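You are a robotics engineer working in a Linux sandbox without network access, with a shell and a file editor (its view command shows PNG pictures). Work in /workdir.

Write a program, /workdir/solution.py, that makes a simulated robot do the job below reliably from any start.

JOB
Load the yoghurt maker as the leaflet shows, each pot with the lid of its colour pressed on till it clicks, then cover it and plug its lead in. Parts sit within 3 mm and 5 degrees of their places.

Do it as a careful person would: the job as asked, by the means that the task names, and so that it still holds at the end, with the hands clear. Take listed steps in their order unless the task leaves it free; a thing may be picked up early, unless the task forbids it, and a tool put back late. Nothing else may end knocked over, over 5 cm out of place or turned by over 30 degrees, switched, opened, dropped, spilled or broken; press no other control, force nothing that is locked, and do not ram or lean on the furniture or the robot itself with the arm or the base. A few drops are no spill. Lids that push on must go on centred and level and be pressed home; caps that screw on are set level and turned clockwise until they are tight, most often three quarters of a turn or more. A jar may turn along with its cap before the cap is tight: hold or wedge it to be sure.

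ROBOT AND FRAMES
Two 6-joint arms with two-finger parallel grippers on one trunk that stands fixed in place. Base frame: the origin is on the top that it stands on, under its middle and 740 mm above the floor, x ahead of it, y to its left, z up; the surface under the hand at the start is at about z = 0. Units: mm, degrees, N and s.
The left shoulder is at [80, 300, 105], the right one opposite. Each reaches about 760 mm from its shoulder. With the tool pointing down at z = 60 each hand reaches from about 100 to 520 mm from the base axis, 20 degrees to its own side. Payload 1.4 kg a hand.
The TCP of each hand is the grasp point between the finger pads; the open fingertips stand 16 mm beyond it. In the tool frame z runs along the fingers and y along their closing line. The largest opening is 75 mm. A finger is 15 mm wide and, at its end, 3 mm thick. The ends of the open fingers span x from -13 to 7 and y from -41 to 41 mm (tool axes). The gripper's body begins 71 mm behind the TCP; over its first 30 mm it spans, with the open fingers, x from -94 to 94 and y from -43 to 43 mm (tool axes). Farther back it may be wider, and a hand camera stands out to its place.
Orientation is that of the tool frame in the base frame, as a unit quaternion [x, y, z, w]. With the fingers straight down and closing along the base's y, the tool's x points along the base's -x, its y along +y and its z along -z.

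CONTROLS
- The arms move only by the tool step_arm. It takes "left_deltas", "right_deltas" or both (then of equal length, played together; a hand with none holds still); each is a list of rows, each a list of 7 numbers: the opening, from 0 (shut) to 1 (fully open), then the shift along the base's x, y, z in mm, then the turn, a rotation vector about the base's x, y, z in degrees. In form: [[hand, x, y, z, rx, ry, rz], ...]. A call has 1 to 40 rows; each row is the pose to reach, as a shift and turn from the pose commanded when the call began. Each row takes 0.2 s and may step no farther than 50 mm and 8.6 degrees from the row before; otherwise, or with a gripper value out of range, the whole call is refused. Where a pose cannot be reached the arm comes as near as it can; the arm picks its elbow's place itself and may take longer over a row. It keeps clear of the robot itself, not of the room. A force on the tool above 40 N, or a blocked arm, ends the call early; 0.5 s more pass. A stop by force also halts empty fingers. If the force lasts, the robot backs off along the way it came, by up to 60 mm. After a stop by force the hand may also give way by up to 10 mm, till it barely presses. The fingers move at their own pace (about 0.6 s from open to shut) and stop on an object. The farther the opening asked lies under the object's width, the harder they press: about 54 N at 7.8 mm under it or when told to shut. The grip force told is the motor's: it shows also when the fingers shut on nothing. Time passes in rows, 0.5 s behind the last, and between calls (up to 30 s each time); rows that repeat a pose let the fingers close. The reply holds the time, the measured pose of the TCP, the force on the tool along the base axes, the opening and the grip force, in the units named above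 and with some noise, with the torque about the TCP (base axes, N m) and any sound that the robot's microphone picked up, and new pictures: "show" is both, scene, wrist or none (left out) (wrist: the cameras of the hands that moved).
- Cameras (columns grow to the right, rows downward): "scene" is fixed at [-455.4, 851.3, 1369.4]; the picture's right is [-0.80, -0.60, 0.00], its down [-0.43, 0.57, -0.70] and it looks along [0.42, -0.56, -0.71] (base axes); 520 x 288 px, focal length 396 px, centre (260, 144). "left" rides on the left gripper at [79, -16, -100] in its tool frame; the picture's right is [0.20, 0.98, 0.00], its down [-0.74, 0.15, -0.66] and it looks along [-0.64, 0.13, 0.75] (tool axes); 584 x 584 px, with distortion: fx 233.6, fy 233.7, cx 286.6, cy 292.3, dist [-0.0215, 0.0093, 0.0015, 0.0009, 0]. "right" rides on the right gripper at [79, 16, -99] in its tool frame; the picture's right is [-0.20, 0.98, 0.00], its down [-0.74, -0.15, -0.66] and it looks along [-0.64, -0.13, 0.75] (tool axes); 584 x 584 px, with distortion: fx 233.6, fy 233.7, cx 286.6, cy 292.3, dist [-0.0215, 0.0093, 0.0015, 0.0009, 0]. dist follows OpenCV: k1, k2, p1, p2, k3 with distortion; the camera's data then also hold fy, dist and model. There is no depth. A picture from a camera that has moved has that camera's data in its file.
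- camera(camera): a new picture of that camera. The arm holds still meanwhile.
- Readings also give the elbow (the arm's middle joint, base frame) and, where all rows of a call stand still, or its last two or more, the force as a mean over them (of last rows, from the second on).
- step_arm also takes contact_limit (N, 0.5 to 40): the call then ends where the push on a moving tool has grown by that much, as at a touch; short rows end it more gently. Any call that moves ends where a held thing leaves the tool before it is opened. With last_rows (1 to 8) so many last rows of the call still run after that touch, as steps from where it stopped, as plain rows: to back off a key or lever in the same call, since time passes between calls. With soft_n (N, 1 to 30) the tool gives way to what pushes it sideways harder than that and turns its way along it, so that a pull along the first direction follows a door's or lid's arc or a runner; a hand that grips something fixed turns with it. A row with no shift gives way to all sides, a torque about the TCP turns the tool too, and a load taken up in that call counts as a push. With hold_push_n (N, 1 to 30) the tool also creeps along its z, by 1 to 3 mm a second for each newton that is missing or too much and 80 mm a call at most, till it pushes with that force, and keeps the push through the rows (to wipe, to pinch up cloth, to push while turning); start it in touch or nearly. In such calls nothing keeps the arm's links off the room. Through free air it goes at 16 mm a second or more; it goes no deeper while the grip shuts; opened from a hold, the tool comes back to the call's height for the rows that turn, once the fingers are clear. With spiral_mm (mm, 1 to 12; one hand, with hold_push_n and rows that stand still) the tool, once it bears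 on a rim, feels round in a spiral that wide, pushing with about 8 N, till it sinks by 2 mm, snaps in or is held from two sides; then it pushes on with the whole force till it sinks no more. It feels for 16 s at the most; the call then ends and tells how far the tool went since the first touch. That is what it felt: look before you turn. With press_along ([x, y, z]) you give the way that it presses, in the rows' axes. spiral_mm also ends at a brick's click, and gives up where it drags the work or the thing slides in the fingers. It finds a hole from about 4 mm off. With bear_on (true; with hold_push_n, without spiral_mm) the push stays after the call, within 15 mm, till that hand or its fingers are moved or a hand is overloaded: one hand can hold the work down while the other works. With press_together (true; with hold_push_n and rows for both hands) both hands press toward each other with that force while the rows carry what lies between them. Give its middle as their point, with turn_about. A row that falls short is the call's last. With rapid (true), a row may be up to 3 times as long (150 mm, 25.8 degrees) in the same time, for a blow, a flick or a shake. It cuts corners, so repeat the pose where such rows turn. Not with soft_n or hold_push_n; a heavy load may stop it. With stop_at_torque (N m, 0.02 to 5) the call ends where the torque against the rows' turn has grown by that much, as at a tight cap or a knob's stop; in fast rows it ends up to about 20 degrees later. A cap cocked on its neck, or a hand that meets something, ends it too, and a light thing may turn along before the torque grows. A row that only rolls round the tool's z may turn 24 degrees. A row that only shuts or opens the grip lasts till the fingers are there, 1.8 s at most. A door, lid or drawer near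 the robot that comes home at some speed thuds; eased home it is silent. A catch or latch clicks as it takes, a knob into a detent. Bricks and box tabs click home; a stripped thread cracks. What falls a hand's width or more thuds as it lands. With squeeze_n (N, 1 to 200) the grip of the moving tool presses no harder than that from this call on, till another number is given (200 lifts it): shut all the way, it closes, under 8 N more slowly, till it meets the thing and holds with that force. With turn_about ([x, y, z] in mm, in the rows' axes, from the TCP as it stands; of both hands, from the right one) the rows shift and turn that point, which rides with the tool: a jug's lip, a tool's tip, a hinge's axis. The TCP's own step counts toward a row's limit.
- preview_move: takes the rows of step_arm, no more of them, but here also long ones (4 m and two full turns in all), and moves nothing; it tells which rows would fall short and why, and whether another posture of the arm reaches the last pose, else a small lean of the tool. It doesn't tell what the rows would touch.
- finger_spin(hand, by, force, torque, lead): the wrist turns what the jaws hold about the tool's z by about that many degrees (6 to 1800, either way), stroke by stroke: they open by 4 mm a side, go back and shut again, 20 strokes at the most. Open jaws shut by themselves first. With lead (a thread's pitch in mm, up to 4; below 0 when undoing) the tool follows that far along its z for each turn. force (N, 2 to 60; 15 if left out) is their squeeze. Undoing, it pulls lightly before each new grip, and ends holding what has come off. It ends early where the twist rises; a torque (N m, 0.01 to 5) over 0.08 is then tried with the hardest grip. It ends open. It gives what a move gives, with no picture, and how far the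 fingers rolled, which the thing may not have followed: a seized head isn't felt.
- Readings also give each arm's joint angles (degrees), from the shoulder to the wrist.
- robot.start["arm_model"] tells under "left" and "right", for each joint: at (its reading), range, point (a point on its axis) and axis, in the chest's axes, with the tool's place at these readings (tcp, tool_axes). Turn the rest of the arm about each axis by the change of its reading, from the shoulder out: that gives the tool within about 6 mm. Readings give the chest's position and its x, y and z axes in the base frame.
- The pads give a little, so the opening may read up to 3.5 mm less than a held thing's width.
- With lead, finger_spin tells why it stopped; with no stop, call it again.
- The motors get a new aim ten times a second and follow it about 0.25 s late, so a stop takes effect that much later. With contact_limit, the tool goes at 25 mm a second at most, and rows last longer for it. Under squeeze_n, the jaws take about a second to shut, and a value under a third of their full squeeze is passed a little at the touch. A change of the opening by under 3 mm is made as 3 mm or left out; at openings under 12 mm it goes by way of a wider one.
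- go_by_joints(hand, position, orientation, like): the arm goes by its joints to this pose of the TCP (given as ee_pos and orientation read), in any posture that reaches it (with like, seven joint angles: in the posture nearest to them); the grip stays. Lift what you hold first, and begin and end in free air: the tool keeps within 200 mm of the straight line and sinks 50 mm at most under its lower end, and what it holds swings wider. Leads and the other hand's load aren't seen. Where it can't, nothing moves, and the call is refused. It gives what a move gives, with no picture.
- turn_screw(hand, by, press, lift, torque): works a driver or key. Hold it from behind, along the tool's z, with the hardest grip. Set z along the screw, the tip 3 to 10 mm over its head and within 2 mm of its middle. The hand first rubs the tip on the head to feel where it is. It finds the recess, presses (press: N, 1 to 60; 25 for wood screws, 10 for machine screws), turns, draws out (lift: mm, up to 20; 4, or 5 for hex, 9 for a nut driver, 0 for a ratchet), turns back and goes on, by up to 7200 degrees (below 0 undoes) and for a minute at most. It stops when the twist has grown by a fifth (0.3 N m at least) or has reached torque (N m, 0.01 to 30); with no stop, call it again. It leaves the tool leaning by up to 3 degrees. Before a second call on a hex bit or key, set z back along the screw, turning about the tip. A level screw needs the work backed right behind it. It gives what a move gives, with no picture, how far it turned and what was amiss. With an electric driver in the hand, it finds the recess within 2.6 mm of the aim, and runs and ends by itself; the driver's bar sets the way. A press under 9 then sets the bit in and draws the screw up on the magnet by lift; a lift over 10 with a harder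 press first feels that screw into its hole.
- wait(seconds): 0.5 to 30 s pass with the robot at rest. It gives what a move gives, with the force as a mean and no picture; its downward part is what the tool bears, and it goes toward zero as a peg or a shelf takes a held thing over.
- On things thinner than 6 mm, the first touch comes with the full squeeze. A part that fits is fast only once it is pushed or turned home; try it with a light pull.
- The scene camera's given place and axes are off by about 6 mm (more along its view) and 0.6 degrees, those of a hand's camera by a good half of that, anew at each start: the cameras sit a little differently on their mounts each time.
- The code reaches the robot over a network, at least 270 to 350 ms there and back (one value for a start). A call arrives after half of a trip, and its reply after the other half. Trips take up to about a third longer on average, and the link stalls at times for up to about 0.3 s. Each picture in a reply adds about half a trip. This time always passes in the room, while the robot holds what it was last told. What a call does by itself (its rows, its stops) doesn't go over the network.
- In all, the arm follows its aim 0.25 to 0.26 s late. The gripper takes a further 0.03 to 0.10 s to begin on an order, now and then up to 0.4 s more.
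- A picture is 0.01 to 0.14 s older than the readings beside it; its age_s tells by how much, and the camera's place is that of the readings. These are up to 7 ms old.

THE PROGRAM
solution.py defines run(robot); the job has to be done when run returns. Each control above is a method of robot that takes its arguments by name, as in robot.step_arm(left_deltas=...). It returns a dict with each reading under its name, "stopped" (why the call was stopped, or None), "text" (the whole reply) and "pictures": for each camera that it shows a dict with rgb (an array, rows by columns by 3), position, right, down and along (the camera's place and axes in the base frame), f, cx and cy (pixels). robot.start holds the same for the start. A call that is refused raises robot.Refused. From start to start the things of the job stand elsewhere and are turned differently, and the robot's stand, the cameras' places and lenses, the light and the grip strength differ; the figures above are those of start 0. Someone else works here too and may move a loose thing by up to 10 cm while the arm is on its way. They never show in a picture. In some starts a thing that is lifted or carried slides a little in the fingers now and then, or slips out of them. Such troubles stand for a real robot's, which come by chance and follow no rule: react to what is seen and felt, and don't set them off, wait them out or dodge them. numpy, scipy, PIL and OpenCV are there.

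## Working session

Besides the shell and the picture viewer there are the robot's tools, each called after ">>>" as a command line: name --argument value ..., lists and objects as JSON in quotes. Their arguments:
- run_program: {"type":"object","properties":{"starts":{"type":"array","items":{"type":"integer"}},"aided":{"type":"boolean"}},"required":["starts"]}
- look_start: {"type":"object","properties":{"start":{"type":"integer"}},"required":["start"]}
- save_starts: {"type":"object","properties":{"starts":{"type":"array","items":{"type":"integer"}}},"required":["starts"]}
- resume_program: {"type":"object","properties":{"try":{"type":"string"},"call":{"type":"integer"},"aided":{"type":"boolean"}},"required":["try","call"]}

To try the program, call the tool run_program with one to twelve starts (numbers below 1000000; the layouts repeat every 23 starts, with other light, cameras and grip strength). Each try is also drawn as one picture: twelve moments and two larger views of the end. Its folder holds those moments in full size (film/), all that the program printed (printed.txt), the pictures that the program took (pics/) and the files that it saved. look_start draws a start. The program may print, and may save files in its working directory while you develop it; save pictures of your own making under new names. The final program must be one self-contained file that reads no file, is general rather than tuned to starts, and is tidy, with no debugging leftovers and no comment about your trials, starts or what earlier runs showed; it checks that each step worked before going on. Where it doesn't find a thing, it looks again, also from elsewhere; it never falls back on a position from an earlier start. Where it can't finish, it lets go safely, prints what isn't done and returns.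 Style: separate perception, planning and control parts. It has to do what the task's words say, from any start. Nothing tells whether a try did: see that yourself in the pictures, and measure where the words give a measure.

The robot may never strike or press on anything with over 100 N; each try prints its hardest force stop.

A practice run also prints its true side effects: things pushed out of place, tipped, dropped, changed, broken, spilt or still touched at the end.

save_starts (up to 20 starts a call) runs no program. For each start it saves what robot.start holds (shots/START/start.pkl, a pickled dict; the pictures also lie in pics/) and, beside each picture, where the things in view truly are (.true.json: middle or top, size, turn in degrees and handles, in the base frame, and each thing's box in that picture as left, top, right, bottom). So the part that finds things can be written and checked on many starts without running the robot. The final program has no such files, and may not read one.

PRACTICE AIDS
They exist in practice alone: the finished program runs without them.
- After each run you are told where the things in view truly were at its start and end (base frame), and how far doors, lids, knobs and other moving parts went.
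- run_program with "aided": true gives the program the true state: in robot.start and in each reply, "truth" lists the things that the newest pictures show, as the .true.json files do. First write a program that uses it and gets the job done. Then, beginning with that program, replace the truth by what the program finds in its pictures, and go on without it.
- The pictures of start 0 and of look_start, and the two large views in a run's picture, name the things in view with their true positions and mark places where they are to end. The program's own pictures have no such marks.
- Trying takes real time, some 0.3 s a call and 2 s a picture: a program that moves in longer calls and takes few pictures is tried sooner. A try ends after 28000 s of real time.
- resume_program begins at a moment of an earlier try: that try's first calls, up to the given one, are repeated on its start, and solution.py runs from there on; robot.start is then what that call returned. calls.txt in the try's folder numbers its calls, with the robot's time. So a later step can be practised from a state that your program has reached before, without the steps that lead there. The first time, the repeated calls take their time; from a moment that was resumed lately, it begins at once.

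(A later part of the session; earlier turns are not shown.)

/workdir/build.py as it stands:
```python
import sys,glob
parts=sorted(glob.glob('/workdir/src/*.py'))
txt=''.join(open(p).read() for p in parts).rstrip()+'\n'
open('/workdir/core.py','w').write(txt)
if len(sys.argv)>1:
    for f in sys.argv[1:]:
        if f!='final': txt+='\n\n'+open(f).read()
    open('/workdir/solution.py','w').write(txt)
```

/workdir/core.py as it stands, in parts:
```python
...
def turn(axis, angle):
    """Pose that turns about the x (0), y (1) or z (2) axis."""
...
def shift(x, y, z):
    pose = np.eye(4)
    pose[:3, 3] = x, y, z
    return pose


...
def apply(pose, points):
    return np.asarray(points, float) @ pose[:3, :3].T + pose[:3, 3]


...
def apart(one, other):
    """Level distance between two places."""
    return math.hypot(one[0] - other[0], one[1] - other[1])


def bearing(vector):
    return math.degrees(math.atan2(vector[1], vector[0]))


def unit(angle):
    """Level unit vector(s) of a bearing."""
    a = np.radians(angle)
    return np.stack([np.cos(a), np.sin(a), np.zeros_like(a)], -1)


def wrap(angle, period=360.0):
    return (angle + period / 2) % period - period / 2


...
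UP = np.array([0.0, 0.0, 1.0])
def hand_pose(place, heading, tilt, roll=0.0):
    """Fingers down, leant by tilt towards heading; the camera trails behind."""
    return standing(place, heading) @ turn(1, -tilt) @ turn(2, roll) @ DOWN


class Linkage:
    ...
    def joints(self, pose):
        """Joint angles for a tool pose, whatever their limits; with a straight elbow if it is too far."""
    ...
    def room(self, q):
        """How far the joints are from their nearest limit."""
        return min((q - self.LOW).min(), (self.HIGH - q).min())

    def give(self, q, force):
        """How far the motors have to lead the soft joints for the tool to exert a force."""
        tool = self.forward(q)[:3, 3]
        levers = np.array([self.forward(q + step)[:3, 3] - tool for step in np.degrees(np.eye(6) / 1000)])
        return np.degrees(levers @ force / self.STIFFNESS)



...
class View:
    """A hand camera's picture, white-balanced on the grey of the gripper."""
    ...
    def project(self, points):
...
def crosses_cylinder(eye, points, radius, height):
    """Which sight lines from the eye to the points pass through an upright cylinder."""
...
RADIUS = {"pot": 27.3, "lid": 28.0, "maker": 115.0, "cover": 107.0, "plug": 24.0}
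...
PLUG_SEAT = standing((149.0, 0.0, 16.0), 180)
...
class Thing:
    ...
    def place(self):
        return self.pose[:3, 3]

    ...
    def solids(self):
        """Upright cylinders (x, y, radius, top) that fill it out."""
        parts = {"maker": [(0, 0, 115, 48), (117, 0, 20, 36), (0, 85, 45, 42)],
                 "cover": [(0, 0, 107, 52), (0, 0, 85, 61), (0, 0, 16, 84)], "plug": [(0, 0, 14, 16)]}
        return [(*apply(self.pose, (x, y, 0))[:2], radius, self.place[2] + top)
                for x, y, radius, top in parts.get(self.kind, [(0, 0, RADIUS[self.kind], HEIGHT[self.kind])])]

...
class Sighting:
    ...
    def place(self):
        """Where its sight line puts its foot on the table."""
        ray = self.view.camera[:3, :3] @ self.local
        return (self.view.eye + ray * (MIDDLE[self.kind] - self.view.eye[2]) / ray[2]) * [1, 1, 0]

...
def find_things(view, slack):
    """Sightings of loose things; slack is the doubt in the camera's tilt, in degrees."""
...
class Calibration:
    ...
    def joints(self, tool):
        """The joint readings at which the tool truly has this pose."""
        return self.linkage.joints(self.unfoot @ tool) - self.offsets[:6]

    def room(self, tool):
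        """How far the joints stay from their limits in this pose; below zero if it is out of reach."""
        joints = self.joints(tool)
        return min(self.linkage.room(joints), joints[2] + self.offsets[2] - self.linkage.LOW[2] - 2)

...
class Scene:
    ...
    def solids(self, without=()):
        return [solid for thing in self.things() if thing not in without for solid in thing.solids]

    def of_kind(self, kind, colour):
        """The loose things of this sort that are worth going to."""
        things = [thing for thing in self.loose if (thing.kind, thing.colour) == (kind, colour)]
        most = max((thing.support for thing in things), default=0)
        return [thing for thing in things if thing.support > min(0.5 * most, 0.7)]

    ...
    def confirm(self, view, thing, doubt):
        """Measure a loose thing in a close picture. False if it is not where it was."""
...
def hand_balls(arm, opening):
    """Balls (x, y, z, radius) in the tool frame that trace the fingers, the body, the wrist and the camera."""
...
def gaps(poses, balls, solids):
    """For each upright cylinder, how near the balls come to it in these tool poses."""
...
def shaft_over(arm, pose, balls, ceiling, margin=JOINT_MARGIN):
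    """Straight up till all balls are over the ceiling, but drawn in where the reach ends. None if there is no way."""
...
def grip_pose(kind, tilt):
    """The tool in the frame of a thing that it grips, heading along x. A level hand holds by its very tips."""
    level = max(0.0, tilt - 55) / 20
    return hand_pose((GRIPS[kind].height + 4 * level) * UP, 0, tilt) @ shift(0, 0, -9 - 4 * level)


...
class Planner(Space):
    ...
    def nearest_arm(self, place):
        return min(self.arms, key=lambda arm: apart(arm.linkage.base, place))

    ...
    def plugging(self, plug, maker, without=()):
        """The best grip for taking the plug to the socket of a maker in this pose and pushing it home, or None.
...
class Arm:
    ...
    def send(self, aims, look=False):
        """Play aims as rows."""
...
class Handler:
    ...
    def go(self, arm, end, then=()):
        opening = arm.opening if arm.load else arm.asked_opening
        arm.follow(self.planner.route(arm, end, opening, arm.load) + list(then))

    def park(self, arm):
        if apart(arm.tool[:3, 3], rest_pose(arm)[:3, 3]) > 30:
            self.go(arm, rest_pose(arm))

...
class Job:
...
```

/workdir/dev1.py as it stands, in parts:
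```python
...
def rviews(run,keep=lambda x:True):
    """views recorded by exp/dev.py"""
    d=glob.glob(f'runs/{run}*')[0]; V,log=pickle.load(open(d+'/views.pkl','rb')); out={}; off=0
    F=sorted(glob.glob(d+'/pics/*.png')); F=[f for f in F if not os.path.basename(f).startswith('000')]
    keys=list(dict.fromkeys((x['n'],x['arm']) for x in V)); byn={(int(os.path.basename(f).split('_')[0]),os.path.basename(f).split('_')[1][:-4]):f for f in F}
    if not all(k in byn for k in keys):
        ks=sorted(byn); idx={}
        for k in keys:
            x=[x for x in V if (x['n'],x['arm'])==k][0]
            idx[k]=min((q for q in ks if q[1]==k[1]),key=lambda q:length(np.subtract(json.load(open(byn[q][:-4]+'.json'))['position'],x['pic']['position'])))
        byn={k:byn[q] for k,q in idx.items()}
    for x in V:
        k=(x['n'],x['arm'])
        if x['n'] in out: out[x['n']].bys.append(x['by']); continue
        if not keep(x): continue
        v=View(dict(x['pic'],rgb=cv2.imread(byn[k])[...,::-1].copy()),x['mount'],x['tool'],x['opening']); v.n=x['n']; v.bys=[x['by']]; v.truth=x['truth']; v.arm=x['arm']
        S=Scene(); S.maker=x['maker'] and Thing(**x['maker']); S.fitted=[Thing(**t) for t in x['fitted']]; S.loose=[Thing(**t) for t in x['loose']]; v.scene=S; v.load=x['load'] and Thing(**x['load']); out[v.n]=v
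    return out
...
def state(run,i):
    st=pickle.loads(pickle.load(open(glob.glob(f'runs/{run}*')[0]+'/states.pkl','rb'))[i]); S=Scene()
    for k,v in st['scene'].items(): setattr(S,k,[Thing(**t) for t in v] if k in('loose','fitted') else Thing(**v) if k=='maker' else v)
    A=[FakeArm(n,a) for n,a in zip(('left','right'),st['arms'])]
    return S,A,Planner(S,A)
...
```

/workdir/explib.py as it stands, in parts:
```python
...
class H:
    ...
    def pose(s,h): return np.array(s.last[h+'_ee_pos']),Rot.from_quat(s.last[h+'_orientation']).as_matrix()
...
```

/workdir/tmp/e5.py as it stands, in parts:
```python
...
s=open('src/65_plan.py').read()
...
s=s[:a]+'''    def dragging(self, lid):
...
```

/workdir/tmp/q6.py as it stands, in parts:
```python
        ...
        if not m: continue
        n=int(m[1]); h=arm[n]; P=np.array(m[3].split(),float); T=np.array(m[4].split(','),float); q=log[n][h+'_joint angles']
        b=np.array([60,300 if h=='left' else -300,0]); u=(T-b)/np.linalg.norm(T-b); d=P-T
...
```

View /workdir/tmp/a.png

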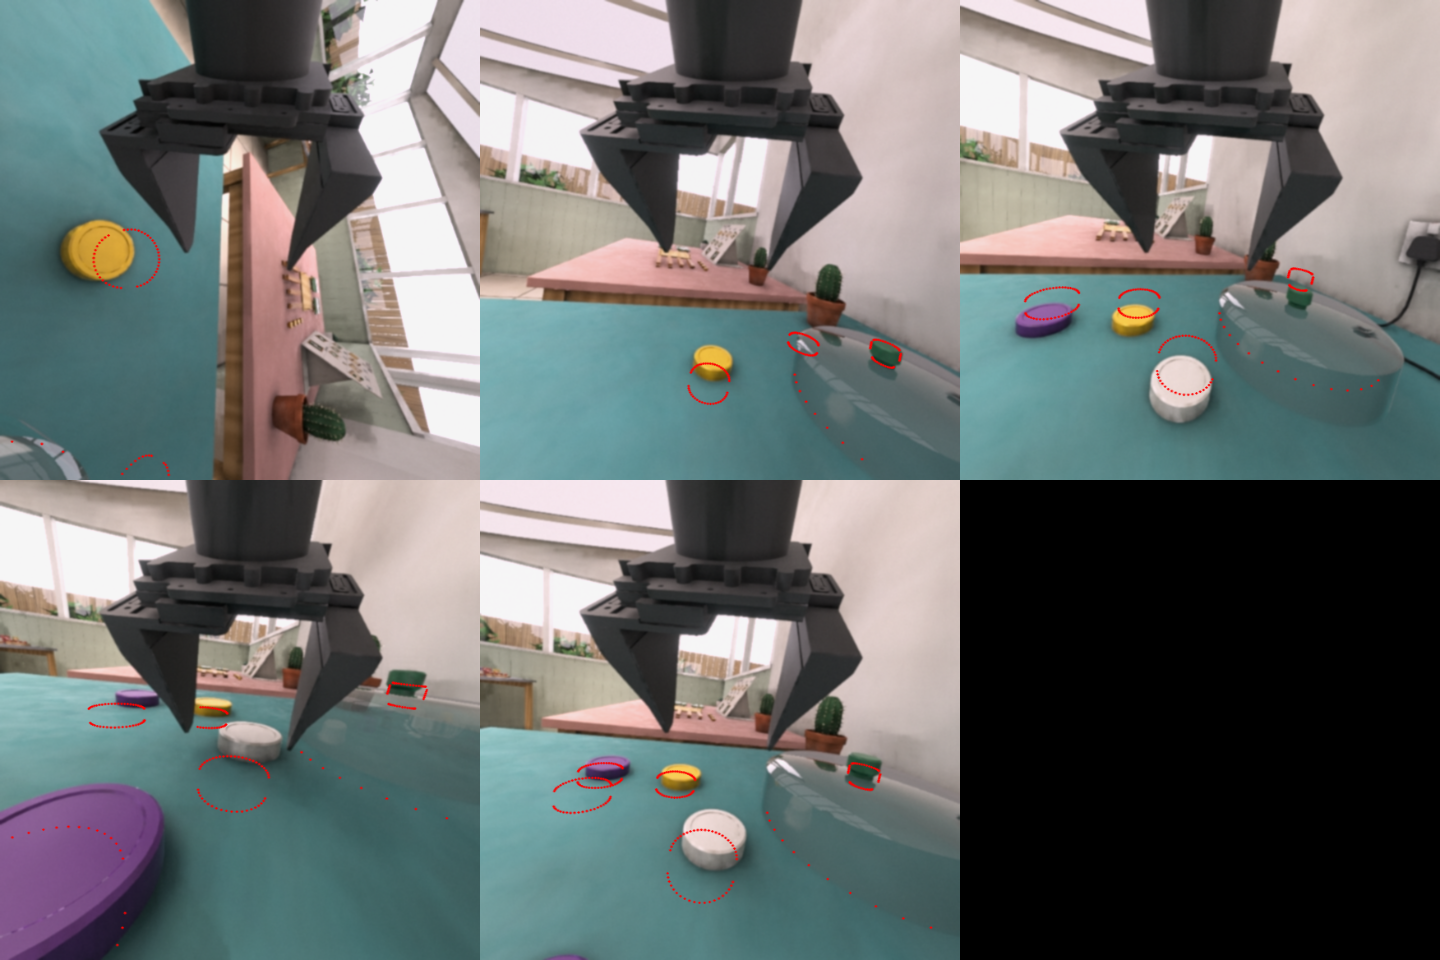

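```bash
cd /workdir && cat > exp/osc.py <<'E'
def osc(self):
    arm=self.arms[0]; lid=max((t for t in self.scene.loose if t.kind=='lid' and t.colour!='white'),key=lambda t:apart(t.place,arm.linkage.base))
    o=bearing(lid.place-arm.linkage.base)
    for r,z,t,roll in ((715,128,63,90),(590,133,40,0),(605,125,45,0),(480,135,25,0)):
        self.handler.park(arm)
        self.handler.go(arm,hand_pose(arm.linkage.base+r*unit(o)+z*UP,o,t,roll))
        print('pose',r,z,t,roll,arm.joints)
        for k in range(6):
            arm.send([arm.aim],look=True)
            v=View(arm.reply['pictures']['left'],arm.calibration.mount,arm.tool,arm.opening)
            S=[s for s in find_things(v,0.7) if s.kind=='lid' and apart(s.place,lid.place)<90]
            c=replace(lid,pose=lid.pose.copy()); ok=self.scene.confirm(v,c,12)
            print(' ',arm.reply['time_s'],arm.joints,'F',arm.force,ok,c.place,v.picture['age_s'],[np.round(v.project(s.place)) for s in S])
Job.steps=lambda s:_steps(s)[:1]+[('osc',lambda:osc(s),())]
Job.attempt=_att
E
EXTRA=exp/osc.py ./mk
```

```text
(no output)
```

>>> run_program --starts '[13]' --aided true

```text
start 13: the program ran to its end; ended at 187 s after 58 calls; force stops 0; side effects: none; picture: runs/041_start13/film.png
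truly, at the start (base frame, mm): yoghurt maker middle [396.0, 180.0, 26.0], turned -135.0 degrees; plain yoghurt pot middle [109.0, -18.0, 32.0], turned 49.0 degrees; damson yoghurt pot middle [209.0, 76.0, 32.0], turned 75.0 degrees; quince yoghurt pot middle [287.0, -27.0, 32.0], turned -60.0 degrees; damson yoghurt pot middle [523.0, 57.0, 32.0], turned 28.0 degrees; quince yoghurt pot middle [95.0, 122.0, 32.0], turned 38.0 degrees; damson yoghurt pot middle [161.0, -87.0, 32.0], turned 83.0 degrees; quince yoghurt pot middle [351.0, -112.0, 32.0], turned -12.0 degrees; clear cover middle [784.0, 320.0, 42.0], turned -128.0 degrees; white pot lid middle [647.0, 422.0, 8.0], turned -139.0 degrees; purple pot lid middle [646.0, 613.0, 8.0], turned -18.0 degrees; yellow pot lid middle [466.0, 490.0, 8.0], turned -171.0 degrees; purple pot lid middle [279.0, 393.0, 8.0], turned -70.0 degrees; yellow pot lid middle [257.0, -162.0, 8.0], turned -117.0 degrees; purple pot lid middle [520.0, 403.0, 8.0], turned -116.0 degrees; yellow pot lid middle [706.0, 527.0, 8.0], turned 108.0 degrees
truly, at the end (base frame, mm): yoghurt maker middle [396.0, 180.0, 26.0], turned -135.0 degrees; plain yoghurt pot middle [109.0, -18.0, 32.0], turned 49.0 degrees; damson yoghurt pot middle [209.0, 76.0, 32.0], turned 75.0 degrees; quince yoghurt pot middle [287.0, -27.0, 32.0], turned -60.0 degrees; damson yoghurt pot middle [523.0, 57.0, 32.0], turned 28.0 degrees; quince yoghurt pot middle [95.0, 122.0, 32.0], turned 38.0 degrees; damson yoghurt pot middle [161.0, -87.0, 32.0], turned 83.0 degrees; quince yoghurt pot middle [351.0, -112.0, 32.0], turned -12.0 degrees; clear cover middle [784.0, 320.0, 42.0], turned -128.0 degrees; white pot lid middle [647.0, 422.0, 8.0], turned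 -139.0 degrees; purple pot lid middle [646.0, 613.0, 8.0], turned -18.0 degrees; yellow pot lid middle [466.0, 490.0, 8.0], turned -171.0 degrees; purple pot lid middle [279.0, 393.0, 8.0], turned -70.0 degrees; yellow pot lid middle [257.0, -162.0, 8.0], turned -117.0 degrees; purple pot lid middle [520.0, 403.0, 8.0], turned -116.0 degrees; yellow pot lid middle [706.0, 527.0, 8.0], turned 108.0 degrees
 2.9  1.  -0.7] True [726.8 529.1   6.8] 0.085 [array([425., 279.])]
  103.4 [-23.1  64.3  37.2  21.   85.5  86.5] F [3.5 2.1 0. ] True [726.9 529.3   6.7] 0.084 [array([425., 279.])]
pose 590 133 40 0 [-19.1  55.4  30.8  57.3  87.6  -0.2]
  123.3 [-19.1  55.   30.9  58.1  87.6  -0.3] F [2.4 1.3 0.8] True [715.2 524.3 -24. ] 0.086 []
  125.0 [-19.   54.8  31.5  57.9  87.7  -0.2] F [3.1 0.8 0.4] True [728.5 528.5   8.4] 0.093 [array([299., 204.])]
  126.6 [-19.   54.8  31.5  57.9  87.7  -0.2] F [ 2.8 -0.5  1.8] True [728.7 528.7   8.3] 0.093 [array([299., 204.])]
  128.3 [-19.   54.8  31.5  57.9  87.7  -0.1] F [3.4 1.2 0.3] True [728.3 528.7   8.4] 0.087 [array([299., 204.])]
  129.9 [-19.   54.8  31.5  57.9  87.7  -0.1] F [2.9 0.8 1.3] True [727.9 528.6   8.6] 0.1 [array([299., 204.])]
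  131.4 [-19.   54.8  31.5  57.9  87.7  -0.1] F [1.4 1.1 0.9] True [728.  528.6   8.5] 0.099 [array([299., 204.])]
pose 605 125 45 0 [-19.1  51.4  41.7  44.5  87.6  -0.5]
  147.6 [-19.1  51.4  42.   44.8  87.5  -0.5] F [0.9 0.5 0.4] True [724.6 526.9   6.7] 0.103 [array([308., 177.])]
  149.1 [-19.   51.5  41.6  45.   87.6  -0.5] F [1.4 1.6 0.9] True [724.6 527.2   6.6] 0.099 [array([308., 178.])]
  150.7 [-19.   51.5  41.7  45.   87.6  -0.5] F [0.5 0.3 0.9] True [724.8 527.3   6.6] 0.092 [array([308., 178.])]
  152.4 [-19.   51.4  41.8  44.9  87.6  -0.5] F [1.3 0.5 0.8] True [724.7 527.3   6.7] 0.099 [array([308., 178.])]
  154.0 [-19.   51.4  41.9  44.9  87.6  -0.5] F [ 0.3  0.5 -0.6] True [724.4 527.3   7.1] 0.103 [array([308., 179.])]
  155.5 [-19.   51.4  42.   44.8  87.6  -0.5] F [ 0.8 -0.1 -0.3] True [725.3 527.7   6.5] 0.099 [array([308., 179.])]
pose 480 135 25 0 [-19.   36.3  57.2  64.4  87.4  -0.7]
  170.7 [-19.   36.4  57.1  64.6  87.5  -0.7] F [-2.9 -0.8 -1.8] True [725.  526.1   2. ] 0.085 [array([280., 266.])]
  172.5 [-19.   36.4  57.1  64.6  87.5  -0.7] F [-3.3 -1.3 -1.4] True [724.5 525.9   2.3] 0.095 [array([280., 266.])]
  174.3 [-19.   36.4  57.   64.6  87.5  -0.7] F [-2.8 -0.7 -1.1] True [723.9 525.7   2.5] 0.086 [array([280., 266.])]
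  176.0 [-19.   36.4  57.   64.6  87.5  -0.7] F [-2.6 -1.7 -1.4] True [724.4 525.9   2.2] 0.106 [array([280., 266.])]
  177.9 [-19.   36.5  57.   64.6  87.5  -0.7] F [-2.3 -0.3 -0.8] True [724.1 525.9   2.3] 0.107 [array([280., 266.])]
  179.8 [-19.   36.5  57.   64.6  87.5  -0.7] F [-1.9 -1.3 -1. ] True [724.5 526.1   2.1] 0.096 [array([280., 266.])]
The maker is loaded, covered and plugged in.
calls 58 time 187.0 cpu 37
```

```bash
cd /workdir && head -8 runs/041_start13/printed.txt; cat runs/041_start13/calls.txt | sed -n 24,48p | cut -c1-200
```

```text
pose 715 128 63 90 [-23.1  64.7  37.2  20.2  85.5  86.4]
  96.2 [-23.1  64.4  37.2  21.   85.5  86.5] F [4.1 2.6 0.2] True [726.5 528.6   6.7] 0.085 [array([426., 279.])]
  97.6 [-23.1  64.3  37.2  20.9  85.5  86.5] F [ 4.2  2.3 -0.6] True [726.9 529.    6.8] 0.113 [array([425., 279.])]
  99.2 [-23.1  64.3  37.2  20.9  85.5  86.5] F [3.  1.4 0.3] True [726.8 529.    6.9] 0.116 [array([425., 279.])]
  100.6 [-23.1  64.3  37.2  20.9  85.5  86.5] F [ 3.5  1.8 -0.2] True [726.8 529.1   6.9] 0.106 [array([425., 279.])]
  102.0 [-23.1  64.3  37.2  21.   85.5  86.5] F [ 2.9  1.  -0.7] True [726.8 529.1   6.8] 0.085 [array([425., 279.])]
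  103.4 [-23.1  64.3  37.2  21.   85.5  86.5] F [3.5 2.1 0. ] True [726.9 529.3   6.7] 0.084 [array([425., 279.])]
pose 590 133 40 0 [-19.1  55.4  30.8  57.3  87.6  -0.2]
24 58.8 s step_arm
25 92.5 s step_arm
26 95.2 s step_arm
27 96.2 s step_arm
28 97.6 s step_arm
29 99.2 s step_arm
30 100.6 s step_arm
31 102.0 s step_arm
32 103.4 s step_arm
33 112.7 s step_arm
34 115.2 s step_arm
35 122.3 s step_arm
36 123.3 s step_arm
37 125.0 s step_arm
38 126.6 s step_arm
39 128.3 s step_arm
40 129.9 s step_arm
41 131.4 s step_arm
42 139.1 s step_arm
43 146.6 s step_arm
44 147.6 s step_arm
45 149.1 s step_arm
46 150.7 s step_arm
47 152.4 s step_arm
48 154.0 s step_arm
```

```bash
cd /workdir && cat > tmp/q4.py <<'E'
from dev1 import *
for run in ('040_start20','040_start21','040_start22','040_start14','040_start5','040_start3'):
  for st in (2,17):
    S,A,P=state(run,st); plug=max(S.of_kind('plug','dark'),key=lambda p:p.support)
    m=P.plugging(plug,S.maker.pose,S.loose if st==2 else ()); print(run,st,'plug',plug.place,round(bearing(plug.pose[:,0])),round(plug.support,1),'maker',S.maker.place,round(bearing(S.maker.pose[:,0])),m and round(m.cost,1),'ceil',round(P.ceiling),[(t.name,t.place[:2]) for t in S.loose if t is not plug and apart(t.place,plug.place)<200] if st==17 else '')
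    if st==17:
        arm=P.nearest_arm(S.maker.place); seat=S.maker.pose@PLUG_SEAT
        for tilt in (0,3,5):
            grip=turn(2,180)@grip_pose('plug',tilt); q=arm.calibration.joints(seat@grip); p=plug.pose@grip
            sh=shaft_over(arm,p,hand_balls(arm,45),P.ceiling)
            print('   ',tilt,q,'room',round(arm.linkage.room(q+arm.linkage.give(q,30*seat[:3,0])),1),[round(arm.calibration.room(seat@shift(*o)@grip),1) for o in ((0,0,0),(-30,0,25))],'pick',arm.calibration.joints(p),sh and (sh.offsets[-1],gaps([shift(*o)@p for o in sh.offsets],hand_balls(arm,45),S.solids()).min().round(1)))
E
./py tmp/q4.py; cat > tmp/q5.py <<'E'
from dev1 import *
D=[]
for d in glob.glob('runs/040*'):
    V,log=pickle.load(open(d+'/views.pkl','rb')); L=dict(log)
    for n,a in {(v['n'],v['arm']) for v in V}:
        k=a+'_joint angles'
        if k in L.get(n-1,{}): D.append((abs(np.subtract(L[n][k],L[n-1][k])).max(),abs(np.subtract(L[n][k],L[n-1][k]))[[1,3,4]].max()))
D=np.array(D); print(len(D),[(t,(D>t).mean(0).round(2)) for t in (.25,.35,.45,.55,.75)])
E
./py tmp/q5.py
```

```text
040_start20 2 plug [287.37 -69.08  -2.93] 180 1.4 maker [ 363.65 -250.07    0.  ] 90 3.4 ceil 118 
040_start20 17 plug [285.8  -68.75   0.  ] -180 2.4 maker [ 366.63 -247.     -0.91] 90 None ceil 149 []
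    0 [ 37.98  29.95  88.23  65.43  90.12 -50.06] room 7.0 [np.float64(22.6), np.float64(14.9)] pick [ 39.71  23.27 101.75  58.58  90.11  41.63] None
    3 [ 36.91  28.1   90.57  63.13  87.73 -51.08] room 9.5 [np.float64(24.9), np.float64(17.6)] pick [ 40.67  21.09 104.36  55.88  92.07  42.56] None
    5 [ 36.18  26.93  92.09  61.63  86.1  -51.75] room 11.2 [np.float64(26.4), np.float64(19.3)] pick [ 41.34  19.68 106.07  54.09  93.41  43.16] None
040_start21 2 plug [535.04 357.74   0.  ] 135 0.9 maker [464.15 161.82   4.44] 66 None ceil 118 
040_start21 17 plug [534.53 355.58   0.  ] 134 2.1 maker [467.33 160.95   1.  ] 67 None ceil 151 []
    0 [-5.25 57.76 40.1  83.67 87.74 63.48] room -7.9 [np.float64(4.3), np.float64(-11.0)] pick [ -3.5   73.03  14.06  94.45  87.74 -47.09] None
    3 [-4.29 55.12 44.57 80.49 90.42 64.4 ] room -4.5 [np.float64(7.5), np.float64(-10.0)] pick [ -4.28  63.41  32.71  83.45  85.47 -47.83] None
    5 [-3.64 53.57 47.2  78.56 92.22 65.  ] room -2.3 [np.float64(9.4), np.float64(-9.3)] pick [ -4.82  60.16  38.73  79.4   83.93 -48.3 ] (array([-194.64,  -23.06,  148.54]), np.float64(8.5))
040_start22 2 plug [463.64 282.89   0.  ] 134 0.9 maker [387.95 101.29   0.  ] 45 5.7 ceil 118 
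040_start22 17 plug [463.41 282.9    0.  ] 134 1.3 maker [391.52 100.54   1.05] 45 None ceil 151 []
    0 [ 7.28 51.61 51.6  77.61 89.67 52.05] room -5.5 [np.float64(10.4), np.float64(-8.0)] pick [  5.92  41.5   73.27  66.06  89.67 -39.48] None
    3 [ 8.17 48.92 55.98 74.13 92.06 52.9 ] room -1.8 [np.float64(13.9), np.float64(0.7)] pick [  5.15  38.95  77.1   62.48  87.75 -40.21] (array([-123.89,    5.15,  148.38]), np.float64(8.5))
    5 [ 8.77 47.27 58.67 71.93 93.69 53.44] room 0.5 [np.float64(16.1), np.float64(4.4)] pick [  4.62  37.33  79.56  60.14  86.44 -40.66] (array([-91.92,   3.78, 148.59]), np.float64(8.5))
040_start14 2 plug [470.68 358.28   0.  ] 135 1.2 maker [399.08 176.15   0.  ] 46 5.7 ceil 118 
040_start14 17 plug [470.61 359.01   0.  ] 135 3.0 maker [401.23 176.04   1.03] 46 7.9 ceil 151 []
    0 [-1.71 48.57 56.73 74.86 88.29 38.72] room -5.2 [np.float64(13.1), np.float64(-1.7)] pick [ -3.55  40.18  75.18  64.81  88.3  -53.76] None
    3 [-0.91 45.69 61.35 71.   90.41 39.49] room -1.3 [np.float64(17.0), np.float64(4.8)] pick [ -4.47  38.02  78.32  61.87  86.03 -54.63] (array([-114.81,  -16.61,  148.36]), np.float64(8.5))
    5 [-0.36 43.89 64.23 68.53 91.85 39.97] room 1.3 [np.float64(19.5), np.float64(8.3)] pick [ -5.1   36.65  80.35  59.95  84.49 -55.19] (array([-91.04, -13.23, 148.57]), np.float64(8.5))
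040_start5 2 plug [ 260.42 -125.03    0.  ] 179 0.5 maker [ 337.9  -304.47    0.  ] 90 2.9 ceil 118 
040_start5 17 plug [ 261.76 -122.1     0.  ] 179 1.2 maker [ 341.33 -305.5    -0.41] 89 3.2 ceil 150 []
    0 [ 34.41  17.24 105.08  52.49  89.53 -52.92] room 20.4 [np.float64(35.5), np.float64(28.8)] pick [ 36.96  10.79 117.07  46.94  89.54  39.54] (array([  0.  ,   0.  , 146.59]), np.float64(8.5))
    3 [ 33.1   15.57 106.76  50.79  87.04 -54.19] room 22.6 [np.float64(37.2), np.float64(30.8)] pick [ 38.07   8.51 119.3   44.66  91.41  40.6 ] (array([  0.  ,   0.  , 146.92]), np.float64(8.5))
    5 [ 32.2   14.52 107.87  49.69  85.33 -55.03] room 24.0 [np.float64(38.3), np.float64(32.1)] pick [ 38.85   7.01 120.77  43.16  92.72  41.31] (array([  0.  ,   0.  , 147.13]), np.float64(8.5))
040_start3 2 plug [ 273.4 -115.5    0. ] -179 0.9 maker [ 354.3  -295.09    0.  ] 91 2.9 ceil 118 
040_start3 17 plug [ 275.2  -114.42    0.  ] -179 1.7 maker [ 359.12 -295.95    0.5 ] 91 4.2 ceil 151 []
    0 [ 32.49  23.49  97.75  61.6   91.16 -59.71] room 13.0 [np.float64(26.4), np.float64(19.5)] pick [ 34.38  17.26 110.34  55.24  91.16  32.52] None
    3 [ 31.25  21.94  99.47  59.89  88.59 -60.91] room 15.1 [np.float64(28.1), np.float64(21.5)] pick [ 35.32  14.93 112.9   52.56  92.89  33.42] None
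    5 [ 30.4   20.95 100.59  58.79  86.84 -61.7 ] room 16.4 [np.float64(29.2), np.float64(22.9)] pick [ 35.97  13.41 114.59  50.79  94.09  34.  ] (array([ -9.07,  -7.85, 148.04]), np.float64(8.5))
1285 [(0.25, array([0.12, 0.12])), (0.35, array([0.06, 0.06])), (0.45, array([0.02, 0.02])), (0.55, array([0.01, 0.01])), (0.75, array([0., 0.]))]
```

```bash
cd /workdir && cat > tmp/q4.py <<'E'
from dev1 import *
for run in ('040_start21','040_start22','040_start13'):
    S,A,P=state(run,1)
    plug=max(state(run,2)[0].of_kind('plug','dark'),key=lambda p:p.support); arm=A[0]; print(run,plug.place,S.maker.place,bearing(S.maker.pose[:,0]))
    for ang in range(0,100,10):
        maker=S.maker.pose@turn(2,ang); seat=maker@PLUG_SEAT
        tail, anchor = apply(seat, (-70, 0, 0)), apply(plug.pose, (-450, 0, 0))
        cr=crosses_cylinder(anchor - maker[:3, 3], tail[None] - maker[:3, 3], RADIUS["maker"] + 10, 99).any()
        grip=turn(2,180)@grip_pose('plug',5); q=arm.calibration.joints(seat@grip)
        print('  ',ang,cr,'lead',round(apart(tail,anchor)),'move',round(apart(seat[:3,3],plug.place)),'yaw',round(wrap(bearing(seat[:,0])-bearing(plug.pose[:,0]))),q.round(),'room',round(arm.linkage.room(q+arm.linkage.give(q,30*seat[:3,0])),1),[round(float(arm.calibration.room(seat@shift(*o)@grip)),1) for o in ((0,0,0),(-30,0,25))],arm.calibration.joints(seat@shift(-30,0,25)@grip).round())
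E
./py tmp/q4.py; grep -n "PLUG_SEAT\b" src/40* ; ./py - <<'E'
import json,glob
for s in (21,7,22):
    for f in glob.glob(f'shots/{s}/pics/*.true.json'):
        d=json.load(open(f))
        for t in (d if isinstance(d,list) else d.get('things',d)):
            if 'lead' in t['name'] or 'leaf' in t['name'] or 'socket' in t['name']: print(s,str(t)[:400])
E
```

```text
040_start21 [535.04 357.74   0.  ] [459.16 175.21   0.  ] 44.740722845227516
   0 False lead 376 move 83 yaw 90 [-1. 72. 14. 92. 91. 46.] room -23.1 [-4.4, -5.9] [-3. 70. 14. 94. 91. 44.]
   10 False lead 413 move 62 yaw 100 [-3. 68. 19. 91. 92. 54.] room -19.3 [-3.2, -7.3] [-6. 69. 14. 95. 92. 51.]
   20 False lead 449 move 49 yaw 110 [-5. 53. 49. 77. 92. 62.] room -2.4 [10.7, -6.1] [-8. 65. 20. 94. 92. 59.]
   30 False lead 483 move 53 yaw 120 [-7. 44. 65. 71. 92. 70.] room 7.1 [16.8, 8.7] [-10.  47.  53.  79.  92.  67.]
   40 False lead 515 move 71 yaw 130 [-8. 37. 77. 67. 93. 79.] room 15.1 [21.0, 14.9] [-12.  38.  69.  73.  93.  75.]
   50 False lead 543 move 95 yaw 140 [-8. 30. 88. 64. 93. 88.] room 22.5 [24.1, 19.0] [-13.  29.  83.  69.  93.  84.]
   60 False lead 568 move 120 yaw 150 [-8. 23. 97. 62. 93. 99.] room 19.7 [19.4, 21.6] [-13.  21.  94.  66.  93.  94.]
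   70 True lead 589 move 146 yaw 160 [ -7.  17. 105.  60.  92. 110.] room 8.5 [8.2, 13.2] [-12.  14. 104.  65.  93. 105.]
   80 True lead 607 move 172 yaw 170 [ -5.  12. 112.  60.  92. 122.] room -3.8 [-4.1, 0.9] [-10.   7. 112.  65.  92. 117.]
   90 True lead 620 move 196 yaw -180 [ -1.   7. 118.  60.  91. 136.] room -17.5 [-17.8, -13.2] [ -6.   1. 119.  65.  92. 131.]
040_start22 [463.64 282.89   0.  ] [387.95 101.29   0.  ] 44.56480725162045
   0 False lead 376 move 83 yaw 90 [ 9. 46. 61. 71. 94. 53.] room 1.5 [17.1, 6.1] [ 6. 53. 43. 82. 94. 50.]
   10 False lead 413 move 61 yaw 100 [ 7. 39. 73. 67. 94. 61.] room 8.9 [21.4, 13.5] [ 3. 43. 61. 75. 94. 58.]
   20 False lead 449 move 48 yaw 110 [ 5. 33. 83. 63. 94. 70.] room 15.7 [24.8, 18.4] [ 1. 35. 75. 70. 94. 66.]
   30 False lead 483 move 52 yaw 120 [ 4. 26. 93. 61. 95. 78.] room 22.1 [27.4, 21.8] [-1. 27. 87. 66. 95. 74.]
   40 False lead 515 move 70 yaw 130 [  3.  20. 102.  59.  95.  88.] room 28.2 [29.2, 24.1] [-2. 19. 97. 64. 95. 83.]
   50 False lead 543 move 94 yaw 140 [  4.  14. 110.  58.  95.  98.] room 19.8 [19.8, 25.2] [ -2.  12. 107.  63.  95.  93.]
   60 False lead 568 move 119 yaw 150 [  5.   8. 117.  57.  94. 110.] room 8.4 [8.4, 14.1] [ -1.   4. 115.  63.  95. 104.]
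   70 True lead 589 move 145 yaw 160 [  8.   3. 123.  58.  94. 123.] room -4.5 [-4.5, 1.4] [  2.  -3. 122.  64.  94. 117.]
   80 True lead 606 move 171 yaw 170 [ 12.  -2. 128.  59.  93. 137.] room -19.0 [-19.1, -13.7] [  7.  -9. 128.  65.  93. 132.]
   90 True lead 620 move 195 yaw -180 [ 19.  -6. 131.  60.  92. 153.] room -35.4 [-35.4, -31.4] [ 15. -14. 132.  67.  92. 149.]
040_start13 [478.4  357.37   0.  ] [403.05 174.7    0.  ] 44.45470151495984
   0 False lead 374 move 84 yaw 89 [-0. 50. 54. 77. 92. 43.] room -7.5 [11.0, -5.8] [-3. 63. 25. 94. 92. 40.]
   10 False lead 411 move 62 yaw 99 [-3. 43. 66. 72. 93. 50.] room -0.5 [15.6, 5.7] [-6. 49. 50. 82. 93. 47.]
   20 False lead 448 move 50 yaw 109 [-5. 37. 77. 69. 93. 58.] room 6.1 [19.3, 11.6] [-8. 40. 66. 76. 93. 55.]
   30 False lead 482 move 53 yaw 119 [-7. 31. 87. 66. 94. 66.] room 12.4 [22.3, 15.9] [-11.  32.  78.  72.  94.  62.]
   40 False lead 513 move 70 yaw 129 [-8. 24. 96. 63. 94. 75.] room 18.3 [24.6, 18.9] [-13.  25.  90.  69.  94.  70.]
   50 False lead 542 move 93 yaw 139 [ -9.  18. 105.  62.  94.  84.] room 24.0 [26.1, 21.0] [-14.  18. 100.  67.  94.  79.]
   60 False lead 567 move 119 yaw 149 [ -9.  12. 112.  61.  94.  94.] room 23.7 [23.9, 21.9] [-15.  10. 109.  66.  94.  88.]
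   70 True lead 589 move 145 yaw 159 [ -8.   6. 119.  61.  94. 105.] room 12.5 [12.7, 18.8] [-14.   3. 117.  66.  94.  99.]
   80 True lead 607 move 170 yaw 169 [ -5.   0. 126.  62.  93. 118.] room -0.2 [-0.0, 6.3] [-12.  -5. 124.  67.  94. 112.]
   90 True lead 620 move 195 yaw 179 [ -1.  -5. 130.  63.  93. 132.] room -14.7 [-14.5, -8.5] [ -7. -11. 130.  70.  93. 126.]
12:PLUG_SEAT = standing((149.0, 0.0, 16.0), 180)
7 {'name': 'lead plug', 'centre': [464.0, 356.0, 8.0], 'size': [20.0, 16.0, 55.0], 'yaw': 45.0, 'tilt': 90, 'foot_top_z': [0.0, 16.0], 'box': [250, 152, 263, 163]}
7 {'name': 'lead plug', 'centre': [464.0, 356.0, 8.0], 'size': [20.0, 16.0, 55.0], 'yaw': 45.0, 'tilt': 90, 'foot_top_z': [0.0, 16.0]}
7 {'name': 'lead plug', 'centre': [464.0, 356.0, 8.0], 'size': [20.0, 16.0, 55.0], 'yaw': 45.0, 'tilt': 90, 'foot_top_z': [0.0, 16.0], 'box': [304, 263, 352, 294]}
22 {'name': 'lead plug', 'centre': [464.0, 285.0, 8.0], 'size': [20.0, 16.0, 55.0], 'yaw': 45.0, 'tilt': 90, 'foot_top_z': [0.0, 16.0], 'box': [255, 171, 270, 180]}
22 {'name': 'lead plug', 'centre': [464.0, 285.0, 8.0], 'size': [20.0, 16.0, 55.0], 'yaw': 45.0, 'tilt': 90, 'foot_top_z': [0.0, 16.0]}
22 {'name': 'lead plug', 'centre': [464.0, 285.0, 8.0], 'size': [20.0, 16.0, 55.0], 'yaw': 45.0, 'tilt': 90, 'foot_top_z': [0.0, 16.0], 'box': [245, 239, 290, 271]}
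```

View /workdir/runs/040_start21/film.png

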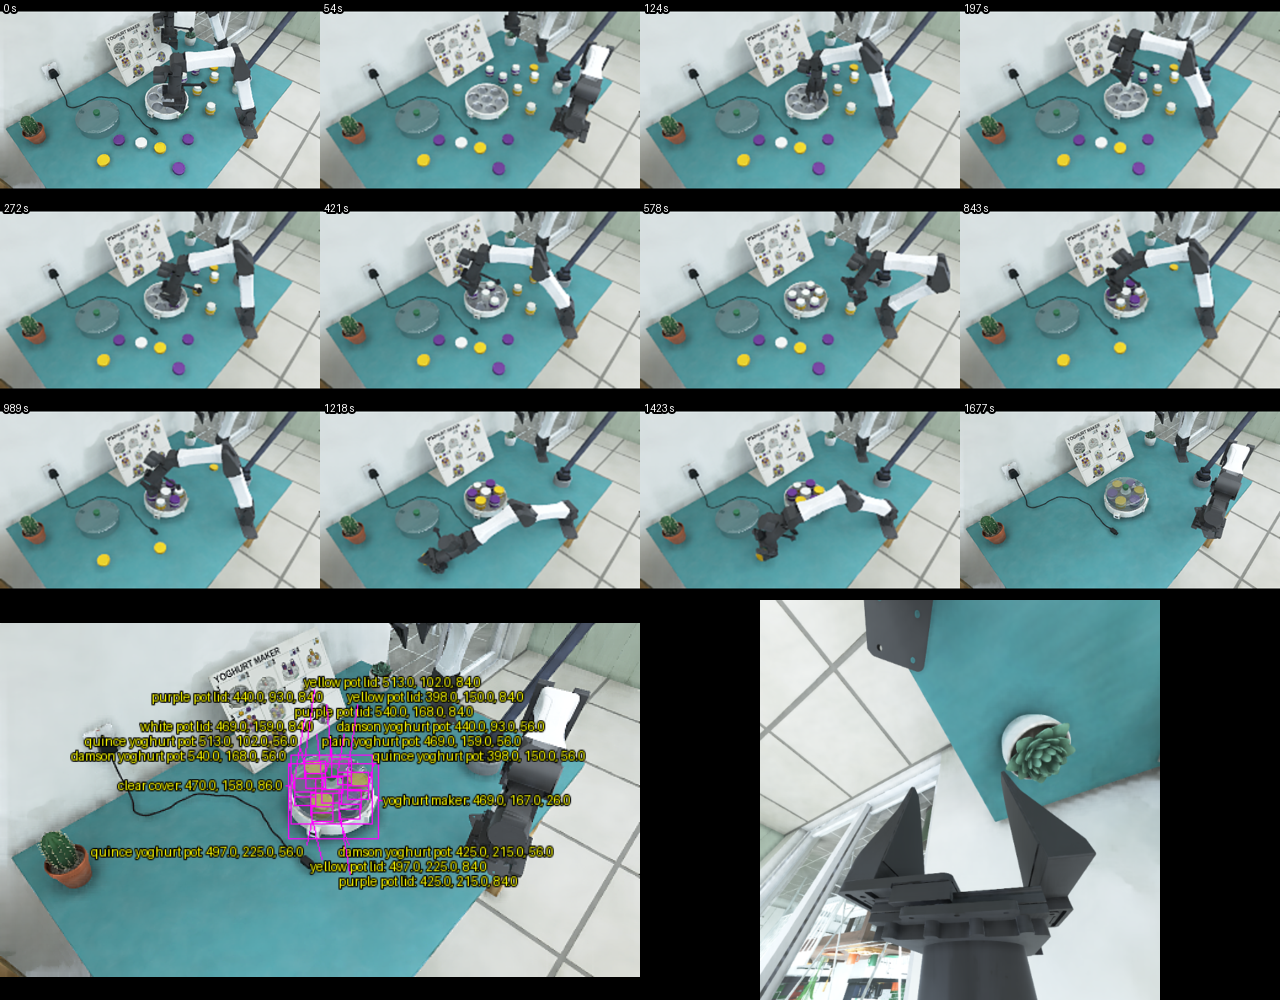

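```bash
cd /workdir && ./trc 040_start21 48 56 | cut -c1-200; ./trc 040_start21 133 158 | cut -c1-220; ./trc 040_start21 462 500 | cut -c1-200
```

```text
49 139s  maker True [464.2 161.8   4.4] 66.38 0.72/178 n2 ([469.2, 156.6,   0. ]), 67.0)
49 139s STEP 2 load_pot ('white', 0) cpu32
49 139s plan 1 fit left white pot [49.  87.9  0. ] t30/-31 [464.2 161.8  28.4] 3.89
51 148s  confirm white pot True [49.7 87.3  0.7] 0.81/57 ([53., 83.,  0.]), 0)
51 148s plan 1 fit left white pot [49.7 87.3  0.7] t30/-31 [464.2 161.8  28.4] 3.91
54 153s  drift 0.52
54 153s  confirm white pot False [49.7 87.3  0.7] 0.23/16 ([123.,  60.,   0.]), 0)
54 153s TROUBLE load_pot the white pot is no longer where it was
56 156s plan 1 fit left white pot [49.7 87.3  0.7] t35/-46 [464.2 161.8  28.4] 4.2
135 280s  drift 0.77
135 280s  admit True 0.83/60 [-0.5 -1.5 -1.9] ([424., 217.,  24.]), 0)
135 280s STEP 4 load_pot ('purple', 4) cpu40
135 280s plan 2 fit left purple pot [267.6 -86.7   0. ] t15/0 [435.9  95.9  27.9] 1.62
137 286s  drift 1.21
137 286s  confirm purple pot True [267.7 -84.6   2.2] 0.88/64 ([271., -87.,   0.]), 0)
137 286s plan 1 fit left purple pot [267.7 -84.6   2.2] t15/0 [435.9  95.9  27.9] 1.62
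140 291s  drift 0.54
140 291s  confirm purple pot True [268.1 -84.8   3.3] 0.88/64 ([271., -87.,   0.]), 0)
149 302s  sink -0.28 off [0. 1.] F [ 0.6 -0.5  0.8]
152 307s ! stopped in row 4 (left hand): the held thing left the tool; the commanded pose is now the measured one
152 307s TROUBLE load_pot the left arm was stopped
154 310s plan 1 fit left purple pot [433.6 -78.1   0. ] t25/0 [435.9  95.9  27.9] 3.24
156 315s  drift 1.48
156 315s  confirm purple pot True [430.4 -76.6   3.2] 0.88/65 ([433., -77.,   0.]), 0)
156 315s plan 1 fit left purple pot [430.4 -76.6   3.2] t25/0 [435.9  95.9  27.9] 3.14
462 787s   bear 0 [-0.8 -0.5 -0.9 -0.2 -0.3  0. ] [-3.9  1.5  2. ] True
466 793s  admit True 1.00/47 [-0.3  0.  -1.4] ([440.,  93.,  76.]), 0)
466 793s STEP 12 lid_pot ('purple', 6) cpu60
466 793s plan 1 fit left purple lid [703.5 407.    0. ] t45/0 [538.6 170.2  78.4] 10.22
468 801s  drift 2.27
468 801s  confirm purple lid True [699.4 406.1   4.2] 1.00/48 ([698., 405.,   0.]), 0)
468 801s plan 1 fit left purple lid [699.4 406.1   4.2] t45/0 [538.6 170.2  78.4] 10.05
471 807s  drift 0.55
471 807s  confirm purple lid True [698.3 407.1   6.4] 0.91/43 ([698., 405.,   0.]), 0)
474 811s  sink 0.05 off [-2.6 -0.5] F [ 4.4  1.1 -0.8]
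478 817s  load [ 1.2  0.1 14.5] pitch 41.86 lean 3.45 [685.9 404.5  62.8] 0.05/2 0.81/30 w 53.9 ([687., 403.,  54.]), 1)
480 824s  load [ 0.9  0.1 14.8] pitch 42.45 lean 0.08 [539.1 169.2 120.2] 0.95/35 0.95/35 w 53.9 ([542., 168., 117.]), 2)
480 824s  maker True [467.5 160.9   1.9] 66.46 0.75/140 n2 ([469.2, 156.6,   0. ]), 67.0)
482 828s  load [ 0.7  0.1 14.9] pitch 42.6 lean 0.83 [535.7 169.8 111. ] 0.97/36 0.97/36 w 53.9 ([539., 169., 107.]), 3)
482 828s  maker True [467.5 160.8   1.9] 66.61 0.81/151 n2 ([469.2, 156.6,   0. ]), 67.0)
484 830s  drift 0.54
484 830s  load [ 0.8  0.2 14.9] pitch 42.66 lean 0.28 [539.6 168.7  98.6] 1.00/37 1.00/37 w 53.9 ([542., 168.,  95.]), 2)
484 830s  maker True [467.8 160.8   2.1] 66.64 0.82/138 n2 ([469.2, 156.6,   0. ]), 67.0)
490 838s  sink 5.92 off [ 3.  -0.3] F [-4.6  0.4  7.9]
491 840s   bear 6 [ 3.1  0.6  5.1 -0.1 -0.9  0.4] [-2.7 -0.4 13.3] False
492 841s   bear 9 [ 3.3  0.1  3.   0.  -1.2  0.5] [-3.9  0.5 15.9] False
493 843s   bear 12 [ 2.6  0.6  1.1  0.4 -1.4  0.9] [-6.1  0.5 20.7] False
494 844s   bear 15 [ 0.6  1.6 -6.4  0.8 -0.2  0.8] [-6.9  0.1 23. ] False
495 846s   bear 18 [ 0.6  2.6 -9.7  1.1 -0.8  1. ] [-13.4   0.4  32.5] False
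496 848s ! stopped in row 4 (left hand): the force on the tool passed its limit at 43 N (the readings are from after the stop); the commanded pose is now the measured one
497 849s   bear 0 [ 6.4  1.2  2.6  0.4 -2.2  0.9] [-7.3  1.5 12.5] False
497 849s TROUBLE lid_pot the lid does not click
```

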